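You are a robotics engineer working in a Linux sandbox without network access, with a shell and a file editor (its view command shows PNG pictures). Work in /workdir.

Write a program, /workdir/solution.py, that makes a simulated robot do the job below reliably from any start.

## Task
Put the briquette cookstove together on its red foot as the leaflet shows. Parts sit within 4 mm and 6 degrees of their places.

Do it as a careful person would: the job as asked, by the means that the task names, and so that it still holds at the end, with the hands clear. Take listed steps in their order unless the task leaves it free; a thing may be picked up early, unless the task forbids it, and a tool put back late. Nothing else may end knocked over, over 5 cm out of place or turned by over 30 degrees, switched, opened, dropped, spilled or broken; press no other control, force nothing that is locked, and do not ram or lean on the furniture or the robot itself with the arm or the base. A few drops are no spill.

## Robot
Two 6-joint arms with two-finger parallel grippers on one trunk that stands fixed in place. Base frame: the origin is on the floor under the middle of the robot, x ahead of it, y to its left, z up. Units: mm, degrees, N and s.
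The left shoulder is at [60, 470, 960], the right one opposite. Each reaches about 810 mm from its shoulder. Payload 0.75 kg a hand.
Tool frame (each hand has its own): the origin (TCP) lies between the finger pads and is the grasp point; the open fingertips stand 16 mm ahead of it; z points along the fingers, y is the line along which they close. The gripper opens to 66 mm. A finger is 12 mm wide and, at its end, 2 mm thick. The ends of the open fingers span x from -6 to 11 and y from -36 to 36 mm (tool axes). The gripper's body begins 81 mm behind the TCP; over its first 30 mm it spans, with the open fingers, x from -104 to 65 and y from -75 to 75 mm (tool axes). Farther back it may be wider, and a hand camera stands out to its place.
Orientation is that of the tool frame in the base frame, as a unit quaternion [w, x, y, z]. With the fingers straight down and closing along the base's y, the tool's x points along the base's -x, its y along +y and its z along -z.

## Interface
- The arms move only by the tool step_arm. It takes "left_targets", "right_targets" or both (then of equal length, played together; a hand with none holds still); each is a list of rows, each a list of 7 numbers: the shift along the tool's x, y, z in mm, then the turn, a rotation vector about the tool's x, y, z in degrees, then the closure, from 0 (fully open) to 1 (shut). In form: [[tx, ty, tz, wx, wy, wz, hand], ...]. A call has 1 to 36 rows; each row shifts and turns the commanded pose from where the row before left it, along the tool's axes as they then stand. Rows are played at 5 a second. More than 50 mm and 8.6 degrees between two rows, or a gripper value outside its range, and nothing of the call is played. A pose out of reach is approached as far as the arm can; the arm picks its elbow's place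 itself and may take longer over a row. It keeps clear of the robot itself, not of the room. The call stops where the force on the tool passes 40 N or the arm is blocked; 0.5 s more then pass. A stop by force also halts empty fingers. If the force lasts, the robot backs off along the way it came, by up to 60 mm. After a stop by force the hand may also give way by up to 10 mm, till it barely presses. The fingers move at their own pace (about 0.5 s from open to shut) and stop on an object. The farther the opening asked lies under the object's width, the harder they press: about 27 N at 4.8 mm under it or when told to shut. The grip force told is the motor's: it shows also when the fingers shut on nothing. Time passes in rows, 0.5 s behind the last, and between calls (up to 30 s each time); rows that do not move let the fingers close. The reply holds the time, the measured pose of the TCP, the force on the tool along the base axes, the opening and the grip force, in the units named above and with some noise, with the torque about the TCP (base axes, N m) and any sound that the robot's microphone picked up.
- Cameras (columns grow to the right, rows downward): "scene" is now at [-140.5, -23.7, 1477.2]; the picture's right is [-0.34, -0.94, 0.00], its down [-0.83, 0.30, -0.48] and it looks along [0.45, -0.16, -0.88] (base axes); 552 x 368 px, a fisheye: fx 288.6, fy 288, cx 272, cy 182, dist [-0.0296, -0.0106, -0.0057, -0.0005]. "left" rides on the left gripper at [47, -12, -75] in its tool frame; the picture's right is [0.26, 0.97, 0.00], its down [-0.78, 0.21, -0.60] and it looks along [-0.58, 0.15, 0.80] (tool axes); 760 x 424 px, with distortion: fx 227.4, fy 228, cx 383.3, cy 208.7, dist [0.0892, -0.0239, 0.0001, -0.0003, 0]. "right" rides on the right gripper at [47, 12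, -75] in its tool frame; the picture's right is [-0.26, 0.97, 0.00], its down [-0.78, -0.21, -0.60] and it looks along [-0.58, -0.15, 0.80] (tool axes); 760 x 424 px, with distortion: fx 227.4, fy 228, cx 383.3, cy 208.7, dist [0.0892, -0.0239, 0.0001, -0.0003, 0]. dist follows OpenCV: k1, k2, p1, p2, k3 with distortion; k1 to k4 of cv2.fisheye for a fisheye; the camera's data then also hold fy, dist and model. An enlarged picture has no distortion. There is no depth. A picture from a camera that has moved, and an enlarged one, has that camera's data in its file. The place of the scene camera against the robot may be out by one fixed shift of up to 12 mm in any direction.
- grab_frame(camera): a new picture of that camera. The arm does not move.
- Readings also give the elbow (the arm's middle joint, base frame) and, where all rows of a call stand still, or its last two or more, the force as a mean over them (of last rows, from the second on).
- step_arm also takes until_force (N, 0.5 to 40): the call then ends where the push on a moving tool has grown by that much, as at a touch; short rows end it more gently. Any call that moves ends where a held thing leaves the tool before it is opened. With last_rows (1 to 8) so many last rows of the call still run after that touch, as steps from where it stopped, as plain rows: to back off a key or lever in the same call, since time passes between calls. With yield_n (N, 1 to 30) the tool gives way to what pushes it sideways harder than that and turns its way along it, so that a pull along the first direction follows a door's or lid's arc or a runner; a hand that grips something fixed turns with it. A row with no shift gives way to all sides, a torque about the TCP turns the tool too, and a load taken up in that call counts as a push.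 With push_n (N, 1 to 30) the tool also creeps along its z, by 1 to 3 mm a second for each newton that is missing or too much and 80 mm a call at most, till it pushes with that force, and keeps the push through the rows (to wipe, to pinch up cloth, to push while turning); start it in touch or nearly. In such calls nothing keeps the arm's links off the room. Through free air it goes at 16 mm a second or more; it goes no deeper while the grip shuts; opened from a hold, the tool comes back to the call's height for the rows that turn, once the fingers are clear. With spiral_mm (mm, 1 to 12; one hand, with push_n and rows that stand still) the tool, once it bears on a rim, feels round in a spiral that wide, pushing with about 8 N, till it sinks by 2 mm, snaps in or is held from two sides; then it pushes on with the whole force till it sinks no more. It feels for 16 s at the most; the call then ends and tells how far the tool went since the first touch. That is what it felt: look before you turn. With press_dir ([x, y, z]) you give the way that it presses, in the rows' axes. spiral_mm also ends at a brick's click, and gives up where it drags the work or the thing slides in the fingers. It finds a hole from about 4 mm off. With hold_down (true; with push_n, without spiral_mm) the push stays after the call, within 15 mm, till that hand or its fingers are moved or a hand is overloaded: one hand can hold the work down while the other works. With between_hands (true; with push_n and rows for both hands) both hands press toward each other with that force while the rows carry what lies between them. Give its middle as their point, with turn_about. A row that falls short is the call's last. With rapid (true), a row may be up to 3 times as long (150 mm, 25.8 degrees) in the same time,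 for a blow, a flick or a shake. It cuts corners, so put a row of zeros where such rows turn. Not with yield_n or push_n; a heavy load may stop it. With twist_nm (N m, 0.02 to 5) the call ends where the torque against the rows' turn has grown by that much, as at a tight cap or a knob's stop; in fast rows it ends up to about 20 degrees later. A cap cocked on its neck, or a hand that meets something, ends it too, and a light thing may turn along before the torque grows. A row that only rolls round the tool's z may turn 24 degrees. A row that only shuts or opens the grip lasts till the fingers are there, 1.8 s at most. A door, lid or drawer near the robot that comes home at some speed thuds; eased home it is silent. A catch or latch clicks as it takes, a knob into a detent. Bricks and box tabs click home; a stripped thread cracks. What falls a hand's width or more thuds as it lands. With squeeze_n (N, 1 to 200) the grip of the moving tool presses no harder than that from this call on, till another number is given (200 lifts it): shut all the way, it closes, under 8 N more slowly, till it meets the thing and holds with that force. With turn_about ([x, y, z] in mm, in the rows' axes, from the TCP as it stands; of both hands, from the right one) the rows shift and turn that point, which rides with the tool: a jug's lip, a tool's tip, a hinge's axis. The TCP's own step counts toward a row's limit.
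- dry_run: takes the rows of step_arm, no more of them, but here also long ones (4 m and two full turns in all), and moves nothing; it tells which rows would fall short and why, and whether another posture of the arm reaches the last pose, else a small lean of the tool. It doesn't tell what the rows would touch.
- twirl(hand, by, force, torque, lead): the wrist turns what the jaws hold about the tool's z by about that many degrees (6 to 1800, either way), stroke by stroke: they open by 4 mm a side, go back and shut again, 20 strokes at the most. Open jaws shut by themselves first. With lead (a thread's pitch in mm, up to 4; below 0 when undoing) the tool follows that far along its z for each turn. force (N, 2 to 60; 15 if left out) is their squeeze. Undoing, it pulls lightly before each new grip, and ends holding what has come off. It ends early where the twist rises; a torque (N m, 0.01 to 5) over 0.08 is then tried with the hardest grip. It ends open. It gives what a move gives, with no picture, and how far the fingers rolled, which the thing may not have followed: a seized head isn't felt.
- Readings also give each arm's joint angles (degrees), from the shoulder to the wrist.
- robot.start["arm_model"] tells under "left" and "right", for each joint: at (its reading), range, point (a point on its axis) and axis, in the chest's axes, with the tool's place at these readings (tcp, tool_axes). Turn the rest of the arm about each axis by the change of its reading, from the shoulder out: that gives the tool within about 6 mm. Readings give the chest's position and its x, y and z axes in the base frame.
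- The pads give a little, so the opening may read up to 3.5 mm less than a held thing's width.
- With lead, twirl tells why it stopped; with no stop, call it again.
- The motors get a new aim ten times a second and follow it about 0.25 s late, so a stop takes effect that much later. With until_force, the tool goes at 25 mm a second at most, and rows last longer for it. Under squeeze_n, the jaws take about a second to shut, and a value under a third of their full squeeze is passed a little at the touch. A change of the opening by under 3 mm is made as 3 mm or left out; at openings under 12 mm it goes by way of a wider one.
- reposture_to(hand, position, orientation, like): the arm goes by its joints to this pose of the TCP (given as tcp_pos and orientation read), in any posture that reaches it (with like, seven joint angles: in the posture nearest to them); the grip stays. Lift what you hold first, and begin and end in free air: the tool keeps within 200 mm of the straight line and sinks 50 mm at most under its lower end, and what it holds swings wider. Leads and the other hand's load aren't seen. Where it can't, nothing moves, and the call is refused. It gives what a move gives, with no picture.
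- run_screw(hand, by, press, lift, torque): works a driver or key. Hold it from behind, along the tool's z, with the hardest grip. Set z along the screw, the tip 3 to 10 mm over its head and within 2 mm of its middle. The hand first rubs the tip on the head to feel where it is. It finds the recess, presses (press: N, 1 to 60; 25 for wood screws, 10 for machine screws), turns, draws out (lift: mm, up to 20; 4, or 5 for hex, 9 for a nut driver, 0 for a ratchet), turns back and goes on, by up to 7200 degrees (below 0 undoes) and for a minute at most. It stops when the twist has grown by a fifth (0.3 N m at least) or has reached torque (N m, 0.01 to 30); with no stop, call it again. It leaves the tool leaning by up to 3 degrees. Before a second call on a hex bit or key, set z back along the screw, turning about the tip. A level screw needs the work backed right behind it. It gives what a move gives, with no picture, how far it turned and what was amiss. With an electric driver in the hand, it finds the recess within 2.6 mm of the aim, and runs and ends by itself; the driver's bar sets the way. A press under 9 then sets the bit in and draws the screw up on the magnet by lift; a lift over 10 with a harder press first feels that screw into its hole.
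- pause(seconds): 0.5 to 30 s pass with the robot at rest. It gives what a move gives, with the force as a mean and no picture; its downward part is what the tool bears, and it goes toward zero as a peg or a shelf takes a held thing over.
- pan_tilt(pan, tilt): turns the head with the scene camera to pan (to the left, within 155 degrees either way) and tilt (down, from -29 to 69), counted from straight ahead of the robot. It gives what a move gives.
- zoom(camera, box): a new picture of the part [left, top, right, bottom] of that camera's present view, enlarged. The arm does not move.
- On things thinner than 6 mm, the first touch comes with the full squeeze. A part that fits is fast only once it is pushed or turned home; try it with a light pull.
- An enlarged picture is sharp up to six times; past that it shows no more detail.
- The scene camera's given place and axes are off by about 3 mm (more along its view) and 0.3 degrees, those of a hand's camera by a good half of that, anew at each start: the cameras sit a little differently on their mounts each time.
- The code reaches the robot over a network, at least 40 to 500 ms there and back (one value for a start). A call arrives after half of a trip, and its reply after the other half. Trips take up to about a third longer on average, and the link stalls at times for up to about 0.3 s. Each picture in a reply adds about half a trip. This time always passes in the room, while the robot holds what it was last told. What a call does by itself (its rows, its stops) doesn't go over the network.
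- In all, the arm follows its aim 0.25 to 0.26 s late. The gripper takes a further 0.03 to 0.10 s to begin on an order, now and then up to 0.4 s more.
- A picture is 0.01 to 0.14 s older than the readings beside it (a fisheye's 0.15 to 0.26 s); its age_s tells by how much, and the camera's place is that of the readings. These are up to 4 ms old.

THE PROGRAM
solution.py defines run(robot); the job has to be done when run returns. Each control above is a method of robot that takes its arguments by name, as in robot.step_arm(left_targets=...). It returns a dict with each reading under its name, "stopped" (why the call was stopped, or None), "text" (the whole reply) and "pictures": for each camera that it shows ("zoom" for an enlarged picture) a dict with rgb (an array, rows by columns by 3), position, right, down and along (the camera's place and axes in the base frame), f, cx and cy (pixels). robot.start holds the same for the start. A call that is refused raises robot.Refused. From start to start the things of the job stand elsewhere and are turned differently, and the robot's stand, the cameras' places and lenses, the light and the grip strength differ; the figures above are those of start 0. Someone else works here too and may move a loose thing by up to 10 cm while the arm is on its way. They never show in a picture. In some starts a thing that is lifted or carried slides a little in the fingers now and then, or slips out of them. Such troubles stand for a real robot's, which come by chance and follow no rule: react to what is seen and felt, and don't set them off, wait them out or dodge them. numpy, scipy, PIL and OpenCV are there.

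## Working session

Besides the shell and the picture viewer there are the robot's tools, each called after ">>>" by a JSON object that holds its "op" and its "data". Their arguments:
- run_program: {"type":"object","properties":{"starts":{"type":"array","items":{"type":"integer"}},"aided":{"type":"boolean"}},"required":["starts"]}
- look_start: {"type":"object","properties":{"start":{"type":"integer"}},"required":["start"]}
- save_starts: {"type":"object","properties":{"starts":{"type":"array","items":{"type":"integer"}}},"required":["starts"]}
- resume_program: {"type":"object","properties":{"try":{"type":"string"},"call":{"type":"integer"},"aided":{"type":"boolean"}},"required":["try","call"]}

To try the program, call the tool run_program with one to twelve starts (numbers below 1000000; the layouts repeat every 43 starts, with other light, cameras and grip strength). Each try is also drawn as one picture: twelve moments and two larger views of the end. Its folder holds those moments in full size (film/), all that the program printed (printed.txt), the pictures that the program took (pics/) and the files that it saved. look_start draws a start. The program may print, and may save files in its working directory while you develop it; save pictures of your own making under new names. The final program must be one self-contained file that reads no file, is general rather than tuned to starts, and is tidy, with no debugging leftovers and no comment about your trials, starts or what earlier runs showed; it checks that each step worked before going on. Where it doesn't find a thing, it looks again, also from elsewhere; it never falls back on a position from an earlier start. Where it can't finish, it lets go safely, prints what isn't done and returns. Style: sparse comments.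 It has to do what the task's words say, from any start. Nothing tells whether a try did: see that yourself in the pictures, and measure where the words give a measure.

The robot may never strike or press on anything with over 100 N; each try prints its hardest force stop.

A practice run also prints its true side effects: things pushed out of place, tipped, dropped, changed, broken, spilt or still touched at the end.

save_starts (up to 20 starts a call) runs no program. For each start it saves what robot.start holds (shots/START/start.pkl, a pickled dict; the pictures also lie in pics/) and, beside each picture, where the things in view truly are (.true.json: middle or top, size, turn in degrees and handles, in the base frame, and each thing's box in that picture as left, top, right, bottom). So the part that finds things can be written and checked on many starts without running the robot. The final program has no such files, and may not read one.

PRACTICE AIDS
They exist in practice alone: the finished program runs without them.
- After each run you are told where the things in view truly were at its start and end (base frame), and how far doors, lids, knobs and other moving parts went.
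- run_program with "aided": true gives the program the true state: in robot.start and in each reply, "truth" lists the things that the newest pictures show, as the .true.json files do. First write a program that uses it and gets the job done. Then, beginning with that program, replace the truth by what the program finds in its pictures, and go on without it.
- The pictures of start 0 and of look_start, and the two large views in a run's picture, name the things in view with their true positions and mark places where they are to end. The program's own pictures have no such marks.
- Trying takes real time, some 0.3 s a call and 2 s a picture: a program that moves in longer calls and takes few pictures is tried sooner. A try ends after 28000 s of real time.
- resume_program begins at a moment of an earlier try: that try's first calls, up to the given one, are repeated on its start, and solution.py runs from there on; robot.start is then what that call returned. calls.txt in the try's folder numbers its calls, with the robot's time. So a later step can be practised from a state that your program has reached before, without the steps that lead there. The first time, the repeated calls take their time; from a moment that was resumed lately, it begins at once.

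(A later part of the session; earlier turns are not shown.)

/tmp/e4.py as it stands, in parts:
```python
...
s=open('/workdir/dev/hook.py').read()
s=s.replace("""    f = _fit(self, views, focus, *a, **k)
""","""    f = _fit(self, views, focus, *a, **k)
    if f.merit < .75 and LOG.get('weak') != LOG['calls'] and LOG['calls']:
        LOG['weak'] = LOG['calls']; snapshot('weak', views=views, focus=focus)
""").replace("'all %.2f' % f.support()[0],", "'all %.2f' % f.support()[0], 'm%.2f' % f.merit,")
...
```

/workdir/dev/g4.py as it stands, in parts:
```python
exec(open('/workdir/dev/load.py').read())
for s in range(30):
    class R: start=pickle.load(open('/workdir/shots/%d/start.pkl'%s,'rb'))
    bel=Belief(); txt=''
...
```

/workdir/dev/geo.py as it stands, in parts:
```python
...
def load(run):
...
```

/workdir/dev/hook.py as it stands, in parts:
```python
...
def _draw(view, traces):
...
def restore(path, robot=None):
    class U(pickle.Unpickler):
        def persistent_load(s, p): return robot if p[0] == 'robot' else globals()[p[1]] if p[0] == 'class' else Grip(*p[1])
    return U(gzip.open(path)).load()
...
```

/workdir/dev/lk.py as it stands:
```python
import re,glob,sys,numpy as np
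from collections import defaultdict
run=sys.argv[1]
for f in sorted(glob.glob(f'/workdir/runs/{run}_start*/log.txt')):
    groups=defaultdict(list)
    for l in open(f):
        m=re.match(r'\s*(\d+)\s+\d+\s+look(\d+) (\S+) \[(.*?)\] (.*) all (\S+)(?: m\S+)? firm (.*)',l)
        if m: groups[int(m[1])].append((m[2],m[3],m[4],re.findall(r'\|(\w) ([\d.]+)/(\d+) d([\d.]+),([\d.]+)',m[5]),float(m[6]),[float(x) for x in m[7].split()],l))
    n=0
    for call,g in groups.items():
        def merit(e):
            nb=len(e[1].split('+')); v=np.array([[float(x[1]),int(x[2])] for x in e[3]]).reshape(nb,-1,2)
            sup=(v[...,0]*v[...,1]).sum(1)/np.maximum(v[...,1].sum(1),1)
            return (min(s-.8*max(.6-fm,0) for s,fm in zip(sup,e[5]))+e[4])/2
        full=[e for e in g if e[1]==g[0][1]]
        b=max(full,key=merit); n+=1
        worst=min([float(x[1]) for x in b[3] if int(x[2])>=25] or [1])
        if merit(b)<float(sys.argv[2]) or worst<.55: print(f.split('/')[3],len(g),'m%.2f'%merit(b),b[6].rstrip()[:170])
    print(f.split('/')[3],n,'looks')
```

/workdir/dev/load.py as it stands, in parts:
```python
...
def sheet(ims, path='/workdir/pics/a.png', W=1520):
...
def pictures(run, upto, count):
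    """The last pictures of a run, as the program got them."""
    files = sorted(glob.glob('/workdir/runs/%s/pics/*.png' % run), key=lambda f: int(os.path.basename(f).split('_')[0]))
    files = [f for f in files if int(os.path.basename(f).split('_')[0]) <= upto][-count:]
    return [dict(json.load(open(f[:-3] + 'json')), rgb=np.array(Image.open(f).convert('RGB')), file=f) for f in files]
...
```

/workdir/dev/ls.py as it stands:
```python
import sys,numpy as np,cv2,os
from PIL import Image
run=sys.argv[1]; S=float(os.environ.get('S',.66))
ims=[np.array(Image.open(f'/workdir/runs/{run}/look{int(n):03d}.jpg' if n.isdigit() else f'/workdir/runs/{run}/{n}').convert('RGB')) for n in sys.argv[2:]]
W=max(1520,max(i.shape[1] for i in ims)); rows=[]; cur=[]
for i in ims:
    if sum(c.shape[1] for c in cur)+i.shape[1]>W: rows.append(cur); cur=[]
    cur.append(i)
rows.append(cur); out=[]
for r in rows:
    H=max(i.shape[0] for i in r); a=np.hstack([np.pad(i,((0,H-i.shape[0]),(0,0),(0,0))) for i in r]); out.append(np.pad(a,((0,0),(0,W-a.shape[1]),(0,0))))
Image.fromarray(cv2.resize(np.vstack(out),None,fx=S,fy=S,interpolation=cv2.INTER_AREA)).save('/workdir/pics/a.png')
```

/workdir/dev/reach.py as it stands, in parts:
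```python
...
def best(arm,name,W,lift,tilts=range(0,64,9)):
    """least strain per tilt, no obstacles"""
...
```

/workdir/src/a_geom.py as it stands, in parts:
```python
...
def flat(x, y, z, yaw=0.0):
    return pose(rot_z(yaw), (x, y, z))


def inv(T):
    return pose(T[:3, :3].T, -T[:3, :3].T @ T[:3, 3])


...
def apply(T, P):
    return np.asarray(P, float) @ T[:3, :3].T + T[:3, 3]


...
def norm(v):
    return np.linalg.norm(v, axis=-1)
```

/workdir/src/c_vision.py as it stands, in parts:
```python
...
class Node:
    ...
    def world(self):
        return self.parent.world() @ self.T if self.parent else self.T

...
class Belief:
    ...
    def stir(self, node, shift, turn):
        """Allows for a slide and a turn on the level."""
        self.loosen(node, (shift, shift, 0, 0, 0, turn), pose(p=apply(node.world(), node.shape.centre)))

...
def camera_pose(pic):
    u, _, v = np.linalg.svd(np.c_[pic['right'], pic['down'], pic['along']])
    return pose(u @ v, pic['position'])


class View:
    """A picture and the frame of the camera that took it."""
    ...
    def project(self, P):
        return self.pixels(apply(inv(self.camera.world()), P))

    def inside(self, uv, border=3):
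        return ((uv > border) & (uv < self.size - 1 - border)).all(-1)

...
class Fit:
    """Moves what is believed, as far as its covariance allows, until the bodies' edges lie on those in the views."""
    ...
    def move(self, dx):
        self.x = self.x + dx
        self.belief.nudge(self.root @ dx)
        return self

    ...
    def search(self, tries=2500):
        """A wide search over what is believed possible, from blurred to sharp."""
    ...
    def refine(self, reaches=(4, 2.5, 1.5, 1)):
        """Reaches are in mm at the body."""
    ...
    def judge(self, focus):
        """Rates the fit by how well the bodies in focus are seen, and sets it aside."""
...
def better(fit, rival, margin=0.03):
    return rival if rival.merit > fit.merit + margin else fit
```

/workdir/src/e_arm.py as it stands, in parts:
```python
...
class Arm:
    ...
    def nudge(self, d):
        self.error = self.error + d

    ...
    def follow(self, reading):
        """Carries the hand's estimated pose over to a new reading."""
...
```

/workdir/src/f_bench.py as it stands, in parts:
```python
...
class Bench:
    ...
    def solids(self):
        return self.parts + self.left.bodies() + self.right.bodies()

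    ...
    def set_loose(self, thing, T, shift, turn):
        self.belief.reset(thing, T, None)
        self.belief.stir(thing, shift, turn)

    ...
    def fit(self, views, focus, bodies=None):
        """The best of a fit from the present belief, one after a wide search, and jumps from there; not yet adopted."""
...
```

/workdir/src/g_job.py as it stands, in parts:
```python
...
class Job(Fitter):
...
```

>>> {"op": "run_program", "data": {"starts": [27,17,21,28,29,0,1,2,4,5,6,7]}}

```text
start 27: the program ran to its end; ended at 900 s after 585 calls; force stops 0; side effects: none; picture: runs/023_start27/film.png
truly, at the start (base frame, mm): stove foot middle [600.0, -46.0, 756.0], turned 104.0 degrees; ash cup middle [445.0, 458.0, 751.0], turned -157.0 degrees; pillar middle [417.0, 277.0, 778.0], turned -68.0 degrees; pillar middle [435.0, 233.0, 778.0], turned -68.0 degrees; pillar middle [453.0, 188.0, 778.0], turned -68.0 degrees; grate middle [605.0, 186.0, 749.0], turned -66.0 degrees; clay liner middle [593.0, 374.0, 776.0], turned 63.0 degrees; stove jacket middle [712.0, -263.0, 790.0], turned -78.0 degrees; top ring middle [609.0, -427.0, 755.0], turned -105.0 degrees; pot rest middle [461.0, -307.0, 770.0], turned -108.0 degrees; pot rest middle [446.0, -353.0, 770.0], turned -108.0 degrees; pot rest middle [431.0, -399.0, 770.0], turned -108.0 degrees; pillar block middle [435.0, 233.0, 753.0], turned -68.0 degrees; slotted holder middle [446.0, -353.0, 751.0], turned -108.0 degrees
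truly, at the end (base frame, mm): stove foot middle [458.0, -31.0, 756.0], turned 81.0 degrees; ash cup middle [458.0, -32.0, 765.0], turned 75.0 degrees; grate middle [464.0, -23.0, 815.0], turned -39.0 degrees; stove jacket middle [458.0, -30.0, 861.0], turned -11.0 degrees; top ring middle [457.0, -29.0, 918.0], turned -39.0 degrees; pot rest middle [482.0, 2.0, 936.0], turned -40.0 degrees; pot rest middle [471.0, -67.0, 936.0], turned -160.0 degrees; pot rest middle [417.0, -23.0, 936.0], turned -99.0 degrees; slotted holder middle [446.0, -353.0, 751.0], turned -107.0 degrees

start 17: the program ran to its end; ended at 1049 s after 631 calls; force stops 0; side effects: none; picture: runs/023_start17/film.png
truly, at the start (base frame, mm): stove foot middle [523.0, -60.0, 756.0], turned 146.0 degrees; ash cup middle [382.0, 165.0, 751.0], turned -44.0 degrees; pillar middle [372.0, 351.0, 778.0], turned -76.0 degrees; pillar middle [383.0, 305.0, 778.0], turned -76.0 degrees; pillar middle [394.0, 258.0, 778.0], turned -76.0 degrees; grate middle [645.0, 169.0, 749.0], turned -93.0 degrees; clay liner middle [502.0, 191.0, 776.0], turned -5.0 degrees; stove jacket middle [449.0, -502.0, 790.0], turned 121.0 degrees; top ring middle [671.0, -457.0, 755.0], turned -170.0 degrees; pot rest middle [391.0, -247.0, 770.0], turned -107.0 degrees; pot rest middle [377.0, -293.0, 770.0], turned -107.0 degrees; pot rest middle [363.0, -339.0, 770.0], turned -107.0 degrees; slotted holder middle [377.0, -293.0, 751.0], turned -107.0 degrees; pillar block middle [383.0, 305.0, 753.0], turned -76.0 degrees
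truly, at the end (base frame, mm): stove foot middle [405.0, -16.0, 756.0], turned 170.0 degrees; ash cup middle [405.0, -17.0, 765.0], turned -113.0 degrees; pillar middle [359.0, 22.0, 786.0], turned -100.0 degrees; pillar middle [461.0, 5.0, 786.0], turned -46.0 degrees; pillar middle [395.0, -75.0, 786.0], turned -43.0 degrees; grate middle [414.0, -13.0, 815.0], turned -70.0 degrees; clay liner middle [406.0, -17.0, 847.0], turned 15.0 degrees; stove jacket middle [406.0, -16.0, 861.0], turned 110.0 degrees; top ring middle [407.0, -16.0, 918.0], turned -69.0 degrees; pot rest middle [444.0, -2.0, 936.0], turned -69.0 degrees; pot rest middle [376.0, 9.0, 936.0], turned -129.0 degrees; pot rest middle [401.0, -56.0, 936.0], turned -9.0 degrees; pillar block middle [382.0, 306.0, 753.0], turned -76.0 degrees; slotted holder middle [377.0, -294.0, 751.0], turned -107.0 degrees

start 21: the program ran to its end; ended at 919 s after 600 calls; force stops 0; side effects: none; picture: runs/023_start21/film.png
truly, at the start (base frame, mm): stove foot middle [365.0, 53.0, 756.0], turned -2.0 degrees; ash cup middle [505.0, -27.0, 751.0], turned -2.0 degrees; pillar middle [407.0, 317.0, 778.0], turned -125.0 degrees; pillar middle [380.0, 278.0, 778.0], turned -125.0 degrees; pillar middle [353.0, 238.0, 778.0], turned -125.0 degrees; grate middle [576.0, 171.0, 749.0], turned -161.0 degrees; clay liner middle [404.0, 450.0, 776.0], turned -177.0 degrees; stove jacket middle [542.0, -190.0, 790.0], turned 16.0 degrees; top ring middle [425.0, -389.0, 755.0], turned -175.0 degrees; pot rest middle [371.0, -123.0, 770.0], turned -100.0 degrees; pot rest middle [363.0, -170.0, 770.0], turned -100.0 degrees; pot rest middle [355.0, -217.0, 770.0], turned -100.0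 degrees; pillar block middle [380.0, 278.0, 753.0], turned -125.0 degrees; slotted holder middle [363.0, -170.0, 751.0], turned -100.0 degrees
truly, at the end (base frame, mm): stove foot middle [350.0, 19.0, 756.0], turned 11.0 degrees; ash cup middle [351.0, 18.0, 765.0], turned 55.0 degrees; grate middle [343.0, 13.0, 815.0], turned 131.0 degrees; stove jacket middle [351.0, 20.0, 861.0], turned -19.0 degrees; top ring middle [352.0, 20.0, 918.0], turned 129.0 degrees; pot rest middle [321.0, -5.0, 936.0], turned 129.0 degrees; pot rest middle [345.0, 60.0, 936.0], turned 9.0 degrees; pot rest middle [389.0, 6.0, 936.0], turned -111.0 degrees; pillar block middle [380.0, 278.0, 753.0], turned -125.0 degrees

start 28: the program ran to its end; ended at 857 s after 564 calls; force stops 0; side effects: none; picture: runs/023_start28/film.png
truly, at the start (base frame, mm): stove foot middle [445.0, -46.0, 756.0], turned -98.0 degrees; ash cup middle [482.0, 346.0, 751.0], turned 36.0 degrees; pillar middle [337.0, 277.0, 778.0], turned -75.0 degrees; pillar middle [350.0, 230.0, 778.0], turned -75.0 degrees; pillar middle [362.0, 184.0, 778.0], turned -75.0 degrees; grate middle [585.0, 178.0, 749.0], turned 174.0 degrees; clay liner middle [588.0, 365.0, 776.0], turned -26.0 degrees; stove jacket middle [528.0, -231.0, 790.0], turned -114.0 degrees; top ring middle [490.0, -384.0, 755.0], turned 160.0 degrees; pot rest middle [354.0, -307.0, 770.0], turned -81.0 degrees; pot rest middle [362.0, -354.0, 770.0], turned -81.0 degrees; pot rest middle [370.0, -402.0, 770.0], turned -81.0 degrees; pillar block middle [350.0, 230.0, 753.0], turned -75.0 degrees; slotted holder middle [362.0, -354.0, 751.0], turned -81.0 degrees
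truly, at the end (base frame, mm): stove foot middle [403.0, -25.0, 756.0], turned -82.0 degrees; ash cup middle [404.0, -25.0, 765.0], turned -61.0 degrees; grate middle [400.0, -34.0, 815.0], turned 158.0 degrees; clay liner middle [404.0, -25.0, 847.0], turned -78.0 degrees; stove jacket middle [405.0, -25.0, 861.0], turned -166.0 degrees; top ring middle [405.0, -24.0, 918.0], turned 158.0 degrees; pot rest middle [445.0, -18.0, 936.0], turned -82.0 degrees; pot rest middle [381.0, 7.0, 936.0], turned -142.0 degrees; pot rest middle [391.0, -61.0, 936.0], turned -22.0 degrees; slotted holder middle [363.0, -354.0, 751.0], turned -81.0 degrees

start 29: the program ran to its end; ended at 901 s after 610 calls; force stops 0; side effects: none; picture: runs/023_start29/film.png
truly, at the start (base frame, mm): stove foot middle [468.0, -101.0, 756.0], turned 100.0 degrees; ash cup middle [396.0, -285.0, 751.0], turned -99.0 degrees; pillar middle [319.0, 226.0, 778.0], turned -70.0 degrees; pillar middle [336.0, 181.0, 778.0], turned -70.0 degrees; pillar middle [352.0, 136.0, 778.0], turned -70.0 degrees; grate middle [527.0, 126.0, 749.0], turned 7.0 degrees; clay liner middle [654.0, 281.0, 776.0], turned -34.0 degrees; stove jacket middle [579.0, -297.0, 790.0], turned -69.0 degrees; top ring middle [581.0, -484.0, 755.0], turned -101.0 degrees; pot rest middle [373.0, -373.0, 770.0], turned -73.0 degrees; pot rest middle [387.0, -419.0, 770.0], turned -73.0 degrees; pot rest middle [401.0, -465.0, 770.0], turned -73.0 degrees; pillar block middle [336.0, 181.0, 753.0], turned -70.0 degrees; slotted holder middle [387.0, -419.0, 751.0], turned -73.0 degrees; leaflet middle [803.0, -140.0, 873.0], turned -96.0 degrees
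truly, at the end (base frame, mm): stove foot middle [418.0, -29.0, 756.0], turned 132.0 degrees; ash cup middle [419.0, -28.0, 765.0], turned -88.0 degrees; pillar middle [405.0, 29.0, 786.0], turned -75.0 degrees; pillar middle [373.0, -70.0, 786.0], turned -138.0 degrees; grate middle [416.0, -20.0, 815.0], turned 12.0 degrees; stove jacket middle [417.0, -29.0, 861.0], turned -101.0 degrees; top ring middle [417.0, -28.0, 918.0], turned -109.0 degrees; pot rest middle [386.0, -54.0, 936.0], turned -49.0 degrees; pot rest middle [454.0, -41.0, 936.0], turned 71.0 degrees; pot rest middle [409.0, 11.0, 936.0], turned 11.0 degrees; slotted holder middle [385.0, -420.0, 751.0], turned -74.0 degrees

start 0: the program ran to its end; ended at 1228 s after 724 calls; force stops 0; side effects: none; picture: runs/023_start0/film.png
truly, at the start (base frame, mm): stove foot middle [559.0, 2.0, 756.0], turned -93.0 degrees; ash cup middle [411.0, -43.0, 751.0], turned -24.0 degrees; pillar middle [402.0, 397.0, 778.0], turned -97.0 degrees; pillar middle [395.0, 349.0, 778.0], turned -97.0 degrees; pillar middle [389.0, 301.0, 778.0], turned -97.0 degrees; grate middle [614.0, 197.0, 749.0], turned 70.0 degrees; clay liner middle [622.0, 340.0, 776.0], turned -174.0 degrees; stove jacket middle [521.0, -171.0, 790.0], turned -87.0 degrees; top ring middle [581.0, -454.0, 755.0], turned -176.0 degrees; pot rest middle [375.0, -201.0, 770.0], turned -90.0 degrees; pot rest middle [375.0, -249.0, 770.0], turned -90.0 degrees; pot rest middle [374.0, -297.0, 770.0], turned -90.0 degrees; pillar block middle [395.0, 349.0, 753.0], turned -97.0 degrees; slotted holder middle [375.0, -249.0, 751.0], turned -90.0 degrees
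truly, at the end (base frame, mm): stove foot middle [405.0, -18.0, 756.0], turned -30.0 degrees; grate middle [395.0, -18.0, 815.0], turned 90.0 degrees; stove jacket middle [406.0, -18.0, 861.0], turned 5.0 degrees; top ring middle [406.0, -17.0, 918.0], turned -150.0 degrees; pot rest middle [426.0, 17.0, 936.0], turned -30.0 degrees; pot rest middle [426.0, -52.0, 936.0], turned -150.0 degrees; pot rest middle [366.0, -18.0, 936.0], turned -90.0 degrees; pillar block middle [395.0, 349.0, 753.0], turned -97.0 degrees

start 1: the program ran to its end; ended at 260 s after 145 calls; force stops 0; side effects: none; picture: runs/023_start1/film.png
truly, at the start (base frame, mm): stove foot middle [428.0, -20.0, 756.0], turned -97.0 degrees; ash cup middle [632.0, -67.0, 751.0], turned -164.0 degrees; pillar middle [362.0, 294.0, 778.0], turned -81.0 degrees; pillar middle [370.0, 246.0, 778.0], turned -81.0 degrees; pillar middle [378.0, 199.0, 778.0], turned -81.0 degrees; grate middle [513.0, 180.0, 749.0], turned -133.0 degrees; clay liner middle [538.0, 374.0, 776.0], turned 83.0 degrees; stove jacket middle [563.0, -244.0, 790.0], turned 17.0 degrees; top ring middle [585.0, -451.0, 755.0], turned -82.0 degrees; pot rest middle [356.0, -245.0, 770.0], turned -107.0 degrees; pot rest middle [342.0, -290.0, 770.0], turned -107.0 degrees; pot rest middle [328.0, -336.0, 770.0], turned -107.0 degrees; pillar block middle [370.0, 246.0, 753.0], turned -81.0 degrees; slotted holder middle [342.0, -290.0, 751.0], turned -107.0 degrees
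truly, at the end (base frame, mm): stove foot middle [428.0, -20.0, 756.0], turned -97.0 degrees; ash cup middle [632.0, -67.0, 751.0], turned -164.0 degrees; pillar middle [362.0, 294.0, 778.0], turned -81.0 degrees; pillar middle [370.0, 246.0, 778.0], turned -81.0 degrees; pillar middle [378.0, 199.0, 778.0], turned -81.0 degrees; grate middle [513.0, 180.0, 749.0], turned -133.0 degrees; clay liner middle [538.0, 374.0, 776.0], turned 83.0 degrees; stove jacket middle [563.0, -244.0, 790.0], turned 17.0 degrees; top ring middle [585.0, -451.0, 755.0], turned -82.0 degrees; pot rest middle [356.0, -245.0, 770.0], turned -107.0 degrees; pot rest middle [342.0, -290.0, 770.0], turned -107.0 degrees; pot rest middle [328.0, -336.0, 770.0], turned -107.0 degrees; slotted holder middle [342.0, -290.0, 751.0], turned -107.0 degrees
Stopped: the cup is not seen where it should be. Not done: cup, pillar, grate, liner, jacket, ring, rest, check.

start 2: the program ran to its end; ended at 783 s after 610 calls; force stops 0; side effects: none; picture: runs/023_start2/film.png
truly, at the start (base frame, mm): stove foot middle [534.0, -18.0, 756.0], turned 93.0 degrees; ash cup middle [385.0, -19.0, 751.0], turned 2.0 degrees; pillar middle [372.0, 343.0, 778.0], turned -66.0 degrees; pillar middle [392.0, 299.0, 778.0], turned -66.0 degrees; pillar middle [412.0, 256.0, 778.0], turned -66.0 degrees; grate middle [559.0, 210.0, 749.0], turned -125.0 degrees; clay liner middle [411.0, 478.0, 776.0], turned -59.0 degrees; stove jacket middle [547.0, -185.0, 790.0], turned -100.0 degrees; top ring middle [658.0, -403.0, 755.0], turned 170.0 degrees; pot rest middle [382.0, -222.0, 770.0], turned -76.0 degrees; pot rest middle [393.0, -268.0, 770.0], turned -76.0 degrees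; pot rest middle [405.0, -315.0, 770.0], turned -76.0 degrees; pillar block middle [392.0, 299.0, 753.0], turned -66.0 degrees; slotted holder middle [393.0, -268.0, 751.0], turned -76.0 degrees
truly, at the end (base frame, mm): stove foot middle [420.0, -28.0, 756.0], turned 94.0 degrees; ash cup middle [420.0, -27.0, 765.0], turned -9.0 degrees; grate middle [425.0, -36.0, 815.0], turned -146.0 degrees; stove jacket middle [420.0, -27.0, 861.0], turned -127.0 degrees; top ring middle [419.0, -26.0, 918.0], turned -148.0 degrees; pot rest middle [438.0, 9.0, 936.0], turned -28.0 degrees; pot rest middle [440.0, -60.0, 936.0], turned -148.0 degrees; pot rest middle [379.0, -28.0, 936.0], turned -88.0 degrees; pillar block middle [395.0, 299.0, 753.0], turned -65.0 degrees; slotted holder middle [393.0, -269.0, 751.0], turned -76.0 degrees

start 4: the program ran to its end; ended at 800 s after 618 calls; force stops 0; side effects: none; picture: runs/023_start4/film.png
truly, at the start (base frame, mm): stove foot middle [464.0, -180.0, 756.0], turned 173.0 degrees; ash cup middle [627.0, -168.0, 751.0], turned -47.0 degrees; pillar middle [386.0, 282.0, 778.0], turned -66.0 degrees; pillar middle [424.0, 194.0, 778.0], turned -66.0 degrees; grate middle [612.0, 95.0, 749.0], turned -140.0 degrees; clay liner middle [437.0, -3.0, 776.0], turned 40.0 degrees; stove jacket middle [664.0, -298.0, 790.0], turned -157.0 degrees; top ring middle [540.0, -465.0, 755.0], turned -101.0 degrees; pot rest middle [403.0, -364.0, 770.0], turned -92.0 degrees; pot rest middle [401.0, -412.0, 770.0], turned -92.0 degrees; pot rest middle [399.0, -460.0, 770.0], turned -92.0 degrees; pillar block middle [405.0, 238.0, 753.0], turned -66.0 degrees; slotted holder middle [401.0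, -412.0, 751.0], turned -92.0 degrees
truly, at the end (base frame, mm): stove foot middle [404.0, -44.0, 756.0], turned 159.0 degrees; ash cup middle [403.0, -44.0, 765.0], turned -38.0 degrees; grate middle [401.0, -53.0, 815.0], turned 159.0 degrees; clay liner middle [405.0, -44.0, 847.0], turned 107.0 degrees; stove jacket middle [403.0, -44.0, 861.0], turned -74.0 degrees; top ring middle [403.0, -43.0, 918.0], turned -81.0 degrees; pot rest middle [442.0, -37.0, 936.0], turned -81.0 degrees; pot rest middle [377.0, -12.0, 936.0], turned -141.0 degrees; pot rest middle [388.0, -80.0, 936.0], turned -21.0 degrees; slotted holder middle [401.0, -412.0, 751.0], turned -91.0 degrees

start 5: the program ran to its end; ended at 1095 s after 711 calls; force stops 0; side effects: none; picture: runs/023_start5/film.png
truly, at the start (base frame, mm): stove foot middle [586.0, -78.0, 756.0], turned -161.0 degrees; ash cup middle [428.0, 93.0, 751.0], turned 93.0 degrees; pillar middle [473.0, 267.0, 778.0], turned -122.0 degrees; pillar middle [448.0, 226.0, 778.0], turned -122.0 degrees; pillar middle [422.0, 185.0, 778.0], turned -122.0 degrees; grate middle [620.0, 169.0, 749.0], turned 108.0 degrees; clay liner middle [621.0, 348.0, 776.0], turned -85.0 degrees; stove jacket middle [413.0, -57.0, 790.0], turned 3.0 degrees; top ring middle [653.0, -398.0, 755.0], turned 76.0 degrees; pot rest middle [466.0, -247.0, 770.0], turned -119.0 degrees; pot rest middle [443.0, -289.0, 770.0], turned -119.0 degrees; pot rest middle [419.0, -331.0, 770.0], turned -119.0 degrees; pillar block middle [448.0, 226.0, 753.0], turned -122.0 degrees; slotted holder middle [443.0, -289.0, 751.0], turned -119.0 degrees
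truly, at the end (base frame, mm): stove foot middle [454.0, -19.0, 756.0], turned -176.0 degrees; ash cup middle [453.0, -18.0, 765.0], turned 139.0 degrees; pillar middle [400.0, 8.0, 786.0], turned -145.0 degrees; pillar middle [504.0, 15.0, 786.0], turned -72.0 degrees; grate middle [445.0, -15.0, 815.0], turned 64.0 degrees; clay liner middle [455.0, -19.0, 847.0], turned -95.0 degrees; stove jacket middle [454.0, -20.0, 861.0], turned -65.0 degrees; top ring middle [453.0, -20.0, 918.0], turned 62.0 degrees; pot rest middle [487.0, 1.0, 936.0], turned -58.0 degrees; pot rest middle [418.0, -2.0, 936.0], turned -118.0 degrees; pot rest middle [454.0, -60.0, 936.0], turned 2.0 degrees; slotted holder middle [443.0, -289.0, 751.0], turned -120.0 degrees

start 6: the program ran to its end; ended at 958 s after 612 calls; force stops 0; side effects: none; picture: runs/023_start6/film.png
truly, at the start (base frame, mm): stove foot middle [523.0, -128.0, 756.0], turned -157.0 degrees; ash cup middle [350.0, -8.0, 751.0], turned -96.0 degrees; pillar middle [387.0, 325.0, 778.0], turned -104.0 degrees; pillar middle [376.0, 278.0, 778.0], turned -104.0 degrees; pillar middle [364.0, 232.0, 778.0], turned -104.0 degrees; grate middle [565.0, 98.0, 749.0], turned -84.0 degrees; clay liner middle [508.0, 349.0, 776.0], turned -135.0 degrees; stove jacket middle [640.0, -373.0, 790.0], turned 22.0 degrees; top ring middle [384.0, -570.0, 755.0], turned 20.0 degrees; pot rest middle [368.0, -295.0, 770.0], turned -108.0 degrees; pot rest middle [353.0, -340.0, 770.0], turned -108.0 degrees; pot rest middle [338.0, -386.0, 770.0], turned -108.0 degrees; pillar block middle [376.0, 278.0, 753.0], turned -104.0 degrees; slotted holder middle [353.0, -340.0, 751.0], turned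 -108.0 degrees
truly, at the end (base frame, mm): stove foot middle [420.0, -27.0, 756.0], turned 156.0 degrees; ash cup middle [419.0, -26.0, 765.0], turned -106.0 degrees; pillar middle [395.0, -82.0, 786.0], turned -54.0 degrees; grate middle [429.0, -26.0, 815.0], turned -84.0 degrees; stove jacket middle [419.0, -26.0, 861.0], turned 43.0 degrees; top ring middle [418.0, -27.0, 918.0], turned 35.0 degrees; pot rest middle [457.0, -23.0, 936.0], turned -85.0 degrees; pot rest middle [400.0, -63.0, 936.0], turned -25.0 degrees; pot rest middle [395.0, 6.0, 936.0], turned -146.0 degrees; slotted holder middle [352.0, -340.0, 751.0], turned -108.0 degrees; pillar block middle [378.0, 278.0, 753.0], turned -105.0 degrees

start 7: the program ran to its end; ended at 867 s after 568 calls; force stops 0; side effects: none; picture: runs/023_start7/film.png
truly, at the start (base frame, mm): stove foot middle [378.0, -29.0, 756.0], turned -73.0 degrees; ash cup middle [536.0, -107.0, 751.0], turned 26.0 degrees; pillar middle [294.0, 235.0, 778.0], turned -69.0 degrees; pillar middle [311.0, 190.0, 778.0], turned -69.0 degrees; pillar middle [329.0, 145.0, 778.0], turned -69.0 degrees; grate middle [483.0, 194.0, 749.0], turned -1.0 degrees; clay liner middle [646.0, 247.0, 776.0], turned -139.0 degrees; stove jacket middle [467.0, -283.0, 790.0], turned 71.0 degrees; top ring middle [493.0, -464.0, 755.0], turned -98.0 degrees; pot rest middle [343.0, -314.0, 770.0], turned -100.0 degrees; pot rest middle [335.0, -362.0, 770.0], turned -100.0 degrees; pot rest middle [327.0, -409.0, 770.0], turned -100.0 degrees; pillar block middle [311.0, 190.0, 753.0], turned -69.0 degrees; slotted holder middle [335.0, -362.0, 751.0], turned -100.0 degrees
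truly, at the end (base frame, mm): stove foot middle [379.0, -29.0, 756.0], turned -73.0 degrees; ash cup middle [379.0, -28.0, 765.0], turned 133.0 degrees; pillar middle [365.0, -87.0, 786.0], turned -27.0 degrees; grate middle [371.0, -22.0, 815.0], turned 48.0 degrees; stove jacket middle [379.0, -28.0, 861.0], turned 71.0 degrees; top ring middle [380.0, -28.0, 918.0], turned -73.0 degrees; pot rest middle [351.0, -1.0, 936.0], turned -132.0 degrees; pot rest middle [418.0, -16.0, 936.0], turned -73.0 degrees; pot rest middle [371.0, -67.0, 936.0], turned -13.0 degrees; slotted holder middle [337.0, -363.0, 751.0], turned -100.0 degrees
```

```bash
cd /workdir && head -50 runs/023_start1/log.txt | cut -c1-170; grep "TROUBLE\|STOPPED" runs/023_start*/log.txt | grep -v "start1/" | cut -c1-170; grep -h "^.* real" runs/023*/log.txt; python dev/lk.py 023 0.72 | grep -v "start1 \|looks"
```

```text
  0    0 gauge left True [ 2.1  0.1 -0.3  0.   0.1 -0. ] [3.9 3.4 5.1 1.9 2.1 1.4]
  0    0 gauge right True [ 0.8  1.7  4.3 -0.   0.1  0.1] [3.8 3.2 4.7 1.9 2.1 1.4]
 10   12 find foot [430.2  -7.2 740.    0.    0.   -6.8] 1.0 311.0
 11   12 find grate [507.8 201.2 740.    0.    0.   77. ] 1.0 142.0
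 12   12 find ring [ 589.6 -438.8  740.     0.    -0.     8.2] 0.66 161.0
 13   12 find ring [ 589.5 -438.2  740.     0.    -0.     8.3] 0.69 161.0
 14   12 find ring [ 589.9 -438.7  740.     0.    -0.     8.3] 0.71 161.0
 15   12 find block [370.2 260.6 740.    0.    0.    9.5] 0.99 117.0
 16   12 find holder [ 344.8 -278.2  740.     0.    -0.   163.2] 0.96 120.0
 17   12 find liner [539.2 390.7 740.    0.    0.    0. ] 0.99 165.0
 18   12 find jacket [ 565.4 -230.5  740.     0.     0.    -0. ] 0.91 287.0
 19   12 find cup [635.  -51.8 740.    0.    0.    0. ] 0.92 315.0
 19   12 site [430.8  -6.5] from [430.8  -6.5] edge 268.0
 22   12 plan right cup 4.45 width 58 low 8 tilt 45.0
 24   36    look001 cup [28.6] |r 0.38/197 d64.6,5.0 all 0.38 m-0.02 firm 0.12
 24   36    look002 cup [29.3] |r 0.45/186 d59.0,9.5 all 0.45 m0.09 firm 0.21
 24   36 TROUBLE the cup is not seen where it should be
 32   44 plan right cup 4.45 width 58 low 8 tilt 45.0
 34   54    look003 cup [29.1] |r 0.30/181 d61.7,7.9 all 0.30 m-0.06 firm 0.19
 34   54    look004 cup [29.8] |r 0.36/160 d69.7,9.4 all 0.36 m0.02 firm 0.26
 34   54 TROUBLE the cup is not seen where it should be
 42   61 plan right cup 4.45 width 58 low 8 tilt 45.0
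 44   71    look005 cup [40.7] |r 0.40/193 d58.5,7.3 all 0.40 m0.04 firm 0.18
 44   71    look006 cup [41.3] |r 0.42/186 d59.3,11.0 all 0.42 m0.05 firm 0.19
 44   71 TROUBLE the cup is not seen where it should be
 52   79 plan right cup 4.45 width 58 low 8 tilt 45.0
 54   89    look007 cup [41.1] |r 0.37/190 d58.1,9.2 all 0.37 m-0.00 firm 0.16
 54   89    look008 cup [41.6] |r 0.46/178 d62.4,13.6 all 0.46 m0.10 firm 0.19
 54   89 TROUBLE the cup is not seen where it should be
 62   97 plan right cup 4.45 width 58 low 8 tilt 45.0
 64  107    look009 cup [41.4] |r 0.42/183 d62.2,10.6 all 0.42 m0.05 firm 0.19
 64  107    look010 cup [42.0] |r 0.41/189 d58.9,6.5 all 0.41 m0.03 firm 0.16
 64  107 TROUBLE the cup is not seen where it should be
 72  115 plan right cup 4.45 width 58 low 8 tilt 45.0
 74  125    look011 cup [41.6] |r 0.39/187 d58.2,9.9 all 0.39 m0.02 firm 0.18
 74  125    look012 cup [42.1] |r 0.51/175 d59.2,11.8 all 0.51 m0.15 firm 0.20
 74  125 TROUBLE the cup is not seen where it should be
 82  133 plan right cup 4.45 width 58 low 8 tilt 45.0
 84  143    look013 cup [50.5] |r 0.33/192 d63.2,13.2 all 0.33 m-0.04 firm 0.17
 84  143    look014 cup [51.0] |r 0.33/190 d64.3,11.6 all 0.33 m-0.04 firm 0.19
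 84  143 TROUBLE the cup is not seen where it should be
 92  151 plan right cup 4.45 width 58 low 8 tilt 45.0
 94  161    look015 cup [50.7] |r 0.47/187 d58.6,12.8 all 0.47 m0.11 firm 0.20
 94  161    look016 cup [51.2] |r 0.45/179 d64.0,17.6 all 0.45 m0.08 firm 0.18
 94  161 TROUBLE the cup is not seen where it should be
102  169 plan right cup 4.45 width 58 low 8 tilt 45.0
104  179    look017 cup [50.8] |r 0.27/199 d58.7,8.4 all 0.27 m-0.12 firm 0.12
104  179    look018 cup [51.2] |r 0.50/180 d59.2,11.1 all 0.50 m0.14 firm 0.19
104  179 TROUBLE the cup is not seen where it should be
112  187 plan right cup 4.45 width 58 low 8 tilt 45.0
runs/023_start0/log.txt:665 1118 TROUBLE the ring does not sit right
runs/023_start17/log.txt:201  338 STOPPED stopped in row 1 (left hand): the held thing left the tool; the commanded pose is now the measured one
runs/023_start17/log.txt:201  338 TROUBLE the left arm was stopped in row 1 (left hand): the held thing left the tool; the commanded pose is now the measured one
runs/023_start17/log.txt:442  714 TROUBLE the ring is not seen where it should be
runs/023_start2/log.txt:169  192 TROUBLE the liner has been moved
runs/023_start21/log.txt: 93  123 TROUBLE the cup does not sit right
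runs/023_start29/log.txt:118  152 STOPPED stopped in row 7 (left hand): the held thing left the tool; the commanded pose is now the measured one
runs/023_start29/log.txt:118  152 TROUBLE the left arm was stopped in row 7 (left hand): the held thing left the tool; the commanded pose is now the measured one
runs/023_start5/log.txt:426  603 TROUBLE the jacket is not seen where it should be
runs/023_start5/log.txt:465  657 TROUBLE the jacket slid in the fingers
runs/023_start7/log.txt: 65   90 TROUBLE the cup does not sit right
724 1228 real 1606.53 cpu 239.73
145  260 real 266.5 cpu 37.78
631 1049 real 1256.64 cpu 150.89
610  783 real 960.45 cpu 95.95
600  919 real 1237.76 cpu 176.2
585  899 real 1105.65 cpu 129.12
564  857 real 1116.15 cpu 140.31
610  901 real 1105.03 cpu 126.87
618  800 real 1111.3 cpu 152.5
711 1095 real 1414.62 cpu 181.22
612  957 real 1117.23 cpu 108.17
568  867 real 1115.16 cpu 143.29
023_start0 2 m0.71 373  544    look084 liner [6.0] |l 0.77/113 d1.6,0.2 all 0.77 m0.71 firm 0.45
023_start17 7 m0.72 200  325    look066 pillar+foot [15.8, 15.9] |l 0.62/55 d3.6,1.7|r 0.61/54 d3.6,1.7|l 0.89/64 d0.1,0.0|r 0.93/54 d0.1,0.0 all 0.88 m0.72 firm 0.52 0.81
023_start17 2 m-0.18 442  714    look122 ring [9.5] |r 0.05/153 d4.1,0.3 all 0.05 m-0.39 firm 0.02
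023_start2 1 m0.87 166  192    look034 pillar+foot [2.2, 6.1] |l 0.97/101 d0.6,1.0|r 0.99/86 d3.5,1.2|l 0.48/27 d2.9,0.4|r 0.98/124 d2.1,0.3 all 0.85 m0.87 firm 0.93 0.63
023_start29 2 m0.61 324  437    look064 liner [9.8] |l 0.68/107 d4.1,0.3 all 0.68 m0.61 firm 0.42
023_start4 2 m0.68  21   26    look001 liner [34.5] |l 0.75/165 d10.7,9.6 all 0.74 m0.68 firm 0.44
023_start4 2 m0.71  24   35    look003 liner [23.6] |l 0.74/155 d0.5,0.1 all 0.77 m0.71 firm 0.48
023_start5 2 m-0.01 426  603    look099 jacket [9.1] |r 0.11/142 d8.0,0.4 all 0.33 m-0.22 firm 0.02
023_start6 2 m0.70  19   31    look001 cup [29.0] |r 0.68/248 d10.2,2.8 all 0.80 m0.70 firm 0.51
023_start7 2 m0.62  24   31    look001 cup [28.4] |r 0.72/278 d13.3,1.1 all 0.72 m0.62 firm 0.36
023_start7 2 m0.70 300  412    look063 liner [9.7] |l 0.78/95 d3.0,0.2 all 0.78 m0.70 firm 0.41
023_start7 2 m0.59 303  415    look064 liner [5.9] |l 0.67/100 d0.3,0.1 all 0.67 m0.58 firm 0.39
```

```bash
cd /workdir && S=1 python dev/ls.py 023_start1 1 5 ../023_start29/look064.jpg ../023_start4/look001.jpg ../023_start6/look001.jpg ../023_start7/look001.jpg
```

```text
(no output)
```

View /workdir/pics/a.png

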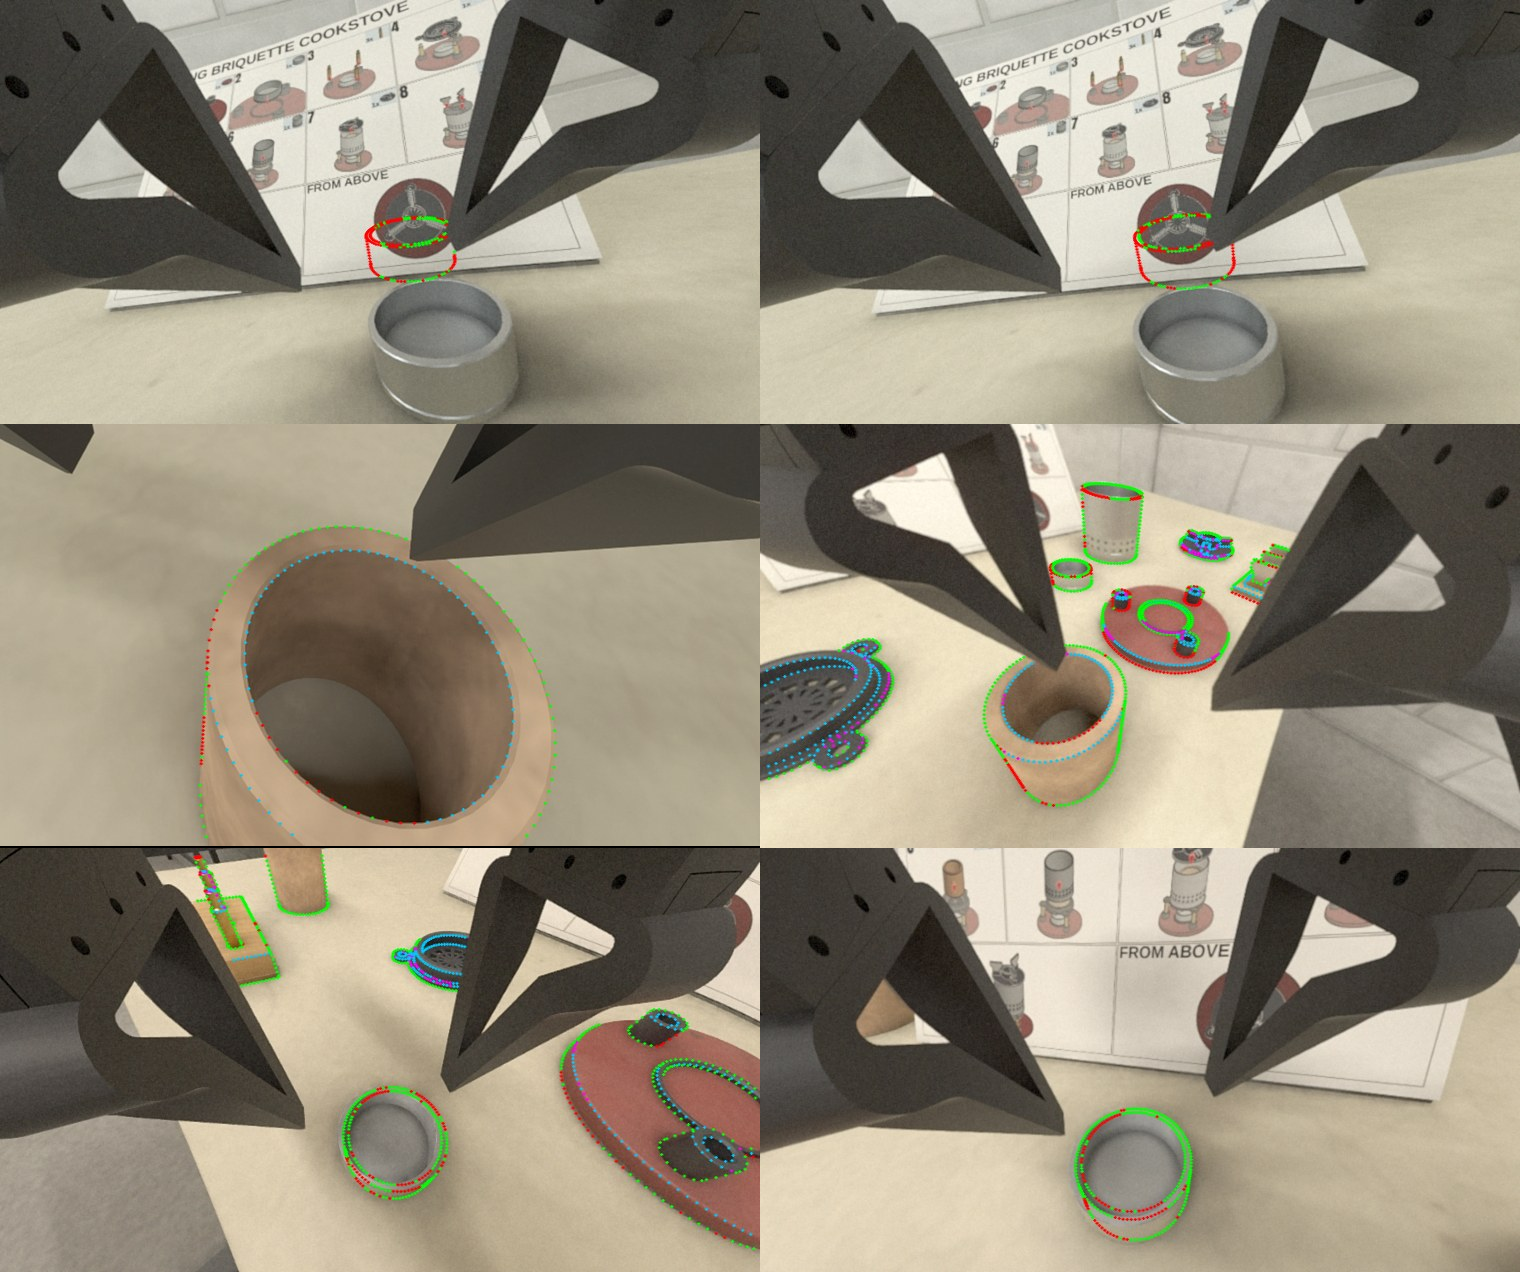

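```bash
cd /workdir && cat > dev/bench1.py <<'E'
exec(open('/workdir/dev/load.py').read())
import re
note = lambda *a: None
Bench.fit = _fit
def vec(s): return np.array([float(x) for x in s.split()])
def case(run):
    n = int(run.split('start')[1]); log = open('/workdir/runs/%s/log.txt' % run).read()
    class R: start = pickle.load(open('/workdir/shots/%d/start.pkl' % n, 'rb'))
    job = Job(R); head = log[:log.index('look001')]
    for name, v in re.findall(r'find (\w+) \[(.*?)\]', head):
        v = vec(v); job.set_loose(job.things[name], flat(*v[:3], v[5]), 0.7, 0.5)
    job.parts = [p for ps in job.stock.values() for p in ps]; job.missing = []
    focus, side = re.search(r'look001 (\w+) .*?\|(\w)', log).groups(); arm = job.left if side == 'l' else job.right
    files = sorted(glob.glob('/workdir/runs/%s/pics/*_%s.png' % (run, arm.name)))
    pic = pictures(run, int(os.path.basename(files[1]).split('_')[0]), 1)[0]
    arm.follow(camera_pose(pic) @ inv(arm.mount))
    job.belief.stir(job.things[focus], 3, 1)
    return job, arm, job.things[focus], View(pic, arm.camera), vec(re.search(r'\d %s \[(.*?)\]' % arm.name, log)[1])
def seen_as(part, arm):
    T = inv(arm.camera.world()) @ part.world(); return apply(T, [(0, 0, 0), (0, 0, 2 * part.shape.centre[2])] + [(60, 0, 0)] * (part.name == 'foot'))
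def cases():
    for run in sorted(os.path.basename(r) for r in glob.glob('/workdir/runs/02[23]_start*')):
        yield run, *case(run)
if sys.argv[1] == 'truth':
    out, ims = {}, []
    for run, job, arm, part, view, err in cases():
        state = job.belief.state(); root = Fit(job.belief, [view], job.parts, job.solids()).root; rng = np.random.default_rng(1); best = None
        for k in range(40):
            f = Fit(job.belief, [view], job.parts, job.solids())
            if best is None or best.merit < .6: f.move(rng.normal(size=len(f.x)) * .6); f.search() if k % 2 == 0 else f.refine((12, 8))
            else: f.move(best.x + rng.normal(size=len(f.x)) * .12)
            f.refine().judge([part]); best = f if best is None else better(best, f, 0)
            if best.merit > .9: break
        job.belief.restore(best.after); out[run] = best.x, seen_as(part, arm)
        print(run, part.name, k, '%.2f' % best.merit, 'x2 %.1f' % (best.x @ best.x), arm.error, err, flush=True)
        if best.merit < .85: ims.append(_draw(view, best.traces))
    pickle.dump(out, open('/workdir/dev/truth1.pkl', 'wb')); sheet(ims[:8])
else:
    truth = pickle.load(open('/workdir/dev/truth1.pkl', 'rb')); N = int(sys.argv[1]); exec(' '.join(sys.argv[2:])); tot = np.zeros(3); t0 = time.process_time()
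    for run, job, arm, part, view, err in cases():
        x0, want = truth[run]; state = job.belief.state(); root = Fit(job.belief, [view], job.parts, job.solids()).root; rng = np.random.default_rng(2); txt = ''
        for k in range(N):
            job.belief.restore(state)
            if k: job.belief.nudge(root @ x0); job.belief.nudge(root @ rng.normal(size=len(x0)) * 1.2)
            if not view.inside(view.project(apply(part.world(), part.shape.centre)), -20): continue
            f = job.fit([view], [part]); job.belief.restore(f.after); e = norm(seen_as(part, arm) - want).max()
            kind = 0 if e < 2 else 1 if e < 8 else 2; tot[kind] += 1
            txt += ' .' if kind == 0 else ' %s%.0f/%.2f' % ('!' if kind == 2 and not f.missed else '', e, f.merit)
        print(run, part.name, txt, flush=True)
    print('good, near, lost', tot, '%.1f s each' % ((time.process_time() - t0) / tot.sum()))
E
time python dev/bench1.py truth 2>&1 | cut -c1-170
```

```text
022_start13 cup 39 0.79 x2 7.3 [-0.8 -0.4 -0.3  3.5  1.7 -2.   8.7  1.8  0.9] [-30.1  52.1   0. ]
022_start17 foot 0 0.93 x2 7.3 [-0.9 -0.1 -0.1 -2.5  1.6  0.2  9.2  3.2  0.4] [-30.1  52.1   0. ]
022_start20 grate 0 0.95 x2 14.1 [ 0.5 -0.2 -0.3  0.7  1.6  2.9 15.8 -3.8  0.6] [-0.3  0.   0.1  0.7  1.1  2.4 19.7  3.3  2.7]
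022_start21 foot 39 0.87 x2 14.0 [ 0.2 -0.1 -0.   2.1  0.6  5.3 10.2  0.8  0.5] [-30.1  52.1   0. ]
022_start22 foot 39 0.85 x2 15.2 [-1.  -0.2 -0.2 -0.6  3.6  1.  17.   4.8  0.7] [-30.1  52.1   0. ]
022_start23 cup 0 0.94 x2 7.2 [ 1.5  0.  -0.  -3.5 -1.4  0.6 -4.5  1.7 -0.2] [-30.1 -52.1   0. ]
022_start24 cup 39 0.75 x2 10.4 [ 0.1 -0.4 -0.3 -2.1  1.   2.8  9.2 -3.5  0.8] [ 0.3 -0.  -0.3 -1.8  0.5  3.   7.9 -2.9  1.4]
022_start25 foot 0 0.98 x2 4.3 [-1.5 -0.2 -0.2  3.8 -0.5  1.2  5.4  0.6  0.5] [-30.1  52.1   0. ]
022_start26 cup 39 0.23 x2 11.1 [ 1.2 -0.2 -0.  -1.2 -0.2  1.  -0.2  3.9  0.2] [ 1.   0.   0.1 -2.1 -0.   2.7 11.7  8.9  3.6]
022_start27 foot 0 0.94 x2 2.7 [ 0.3 -0.2 -0.2 -0.3 -2.3  1.1  0.5  2.1  0.3] [-30.1  52.1   0. ]
022_start3 foot 0 0.96 x2 4.1 [-0.9  0.  -0.1  5.1 -1.   0.1  1.9 -3.6 -0. ] [-30.1  52.1   0. ]
022_start8 foot 39 0.83 x2 8.6 [-2.  -0.5 -0.1  4.9  1.3 -0.7  0.9 -6.2  1. ] [60.2  0.   0. ]
023_start0 cup 39 0.87 x2 8.6 [-0.7 -0.2 -0.2 -1.2 -0.9 -1.   4.3 -0.2  0.3] [-0.2 -0.1  0.2 -1.2 -1.2 -0.4  8.5 -2.1  2.9]
023_start1 cup 14 0.92 x2 0.9 [ 0.5  0.1 -0.   0.9 -1.1 -0.   3.2  1.9 -0.1] [0. 0. 0. 0. 0. 0. 0. 0. 0.]
023_start17 foot 0 0.94 x2 7.5 [-0.9 -0.1 -0.1 -2.5  1.6  0.2  9.9  3.5  0.4] [-30.1  52.1   0. ]
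023_start2 cup 39 0.86 x2 4.1 [ 0.3 -0.  -0.1 -0.1  0.1  1.4  3.9  5.2  0.1] [-30.1  52.1   0. ]
023_start21 foot 39 0.88 x2 13.6 [ 0.1 -0.1 -0.   2.2  0.6  5.3  9.7  1.   0.5] [-30.1  52.1   0. ]
023_start27 foot 0 0.95 x2 2.9 [ 0.3 -0.2 -0.2 -0.3 -2.3  1.1  0.7  2.2  0.3] [-30.1  52.1   0. ]
023_start28 foot 0 0.99 x2 4.6 [ 0.4 -0.2 -0.2 -2.3 -0.2 -3.   5.5  1.3  0.4] [-30.1  52.1   0. ]
023_start29 foot 0 0.93 x2 11.0 [-1.1 -0.  -0.1  1.1  2.4  3.4  7.4  5.8  0.2] [60.2  0.   0. ]
023_start4 liner 39 0.68 x2 27.6 [  2.   -0.5  -0.1  -4.4  -2.   -4.9 -13.    8.6   0.4] [ 1.1 -0.1 -0.2 -3.9 -2.6 -6.2 -9.1 11.6  3. ]
023_start5 jacket 39 0.89 x2 3.4 [ 0.1 -0.2 -0.  -1.4 -0.5 -0.6 -4.7 -2.7  0.1] [-30.1  52.1   0. ]
023_start6 cup 14 0.90 x2 4.6 [ 1.  -0.3 -0.2 -1.3 -0.1 -1.2 -1.3  0.5  0.5] [-30.1  52.1   0. ]
023_start7 cup 3 0.92 x2 2.2 [-1.  -0.1 -0.1  0.1  1.2  0.2  6.6  0.8  0.3] [-0.6  0.2  0.4  0.3  1.  -0.4 12.7 -1.1  5.7]
real	2m37.979s
user	3m43.710s
sys	0m0.784s
```

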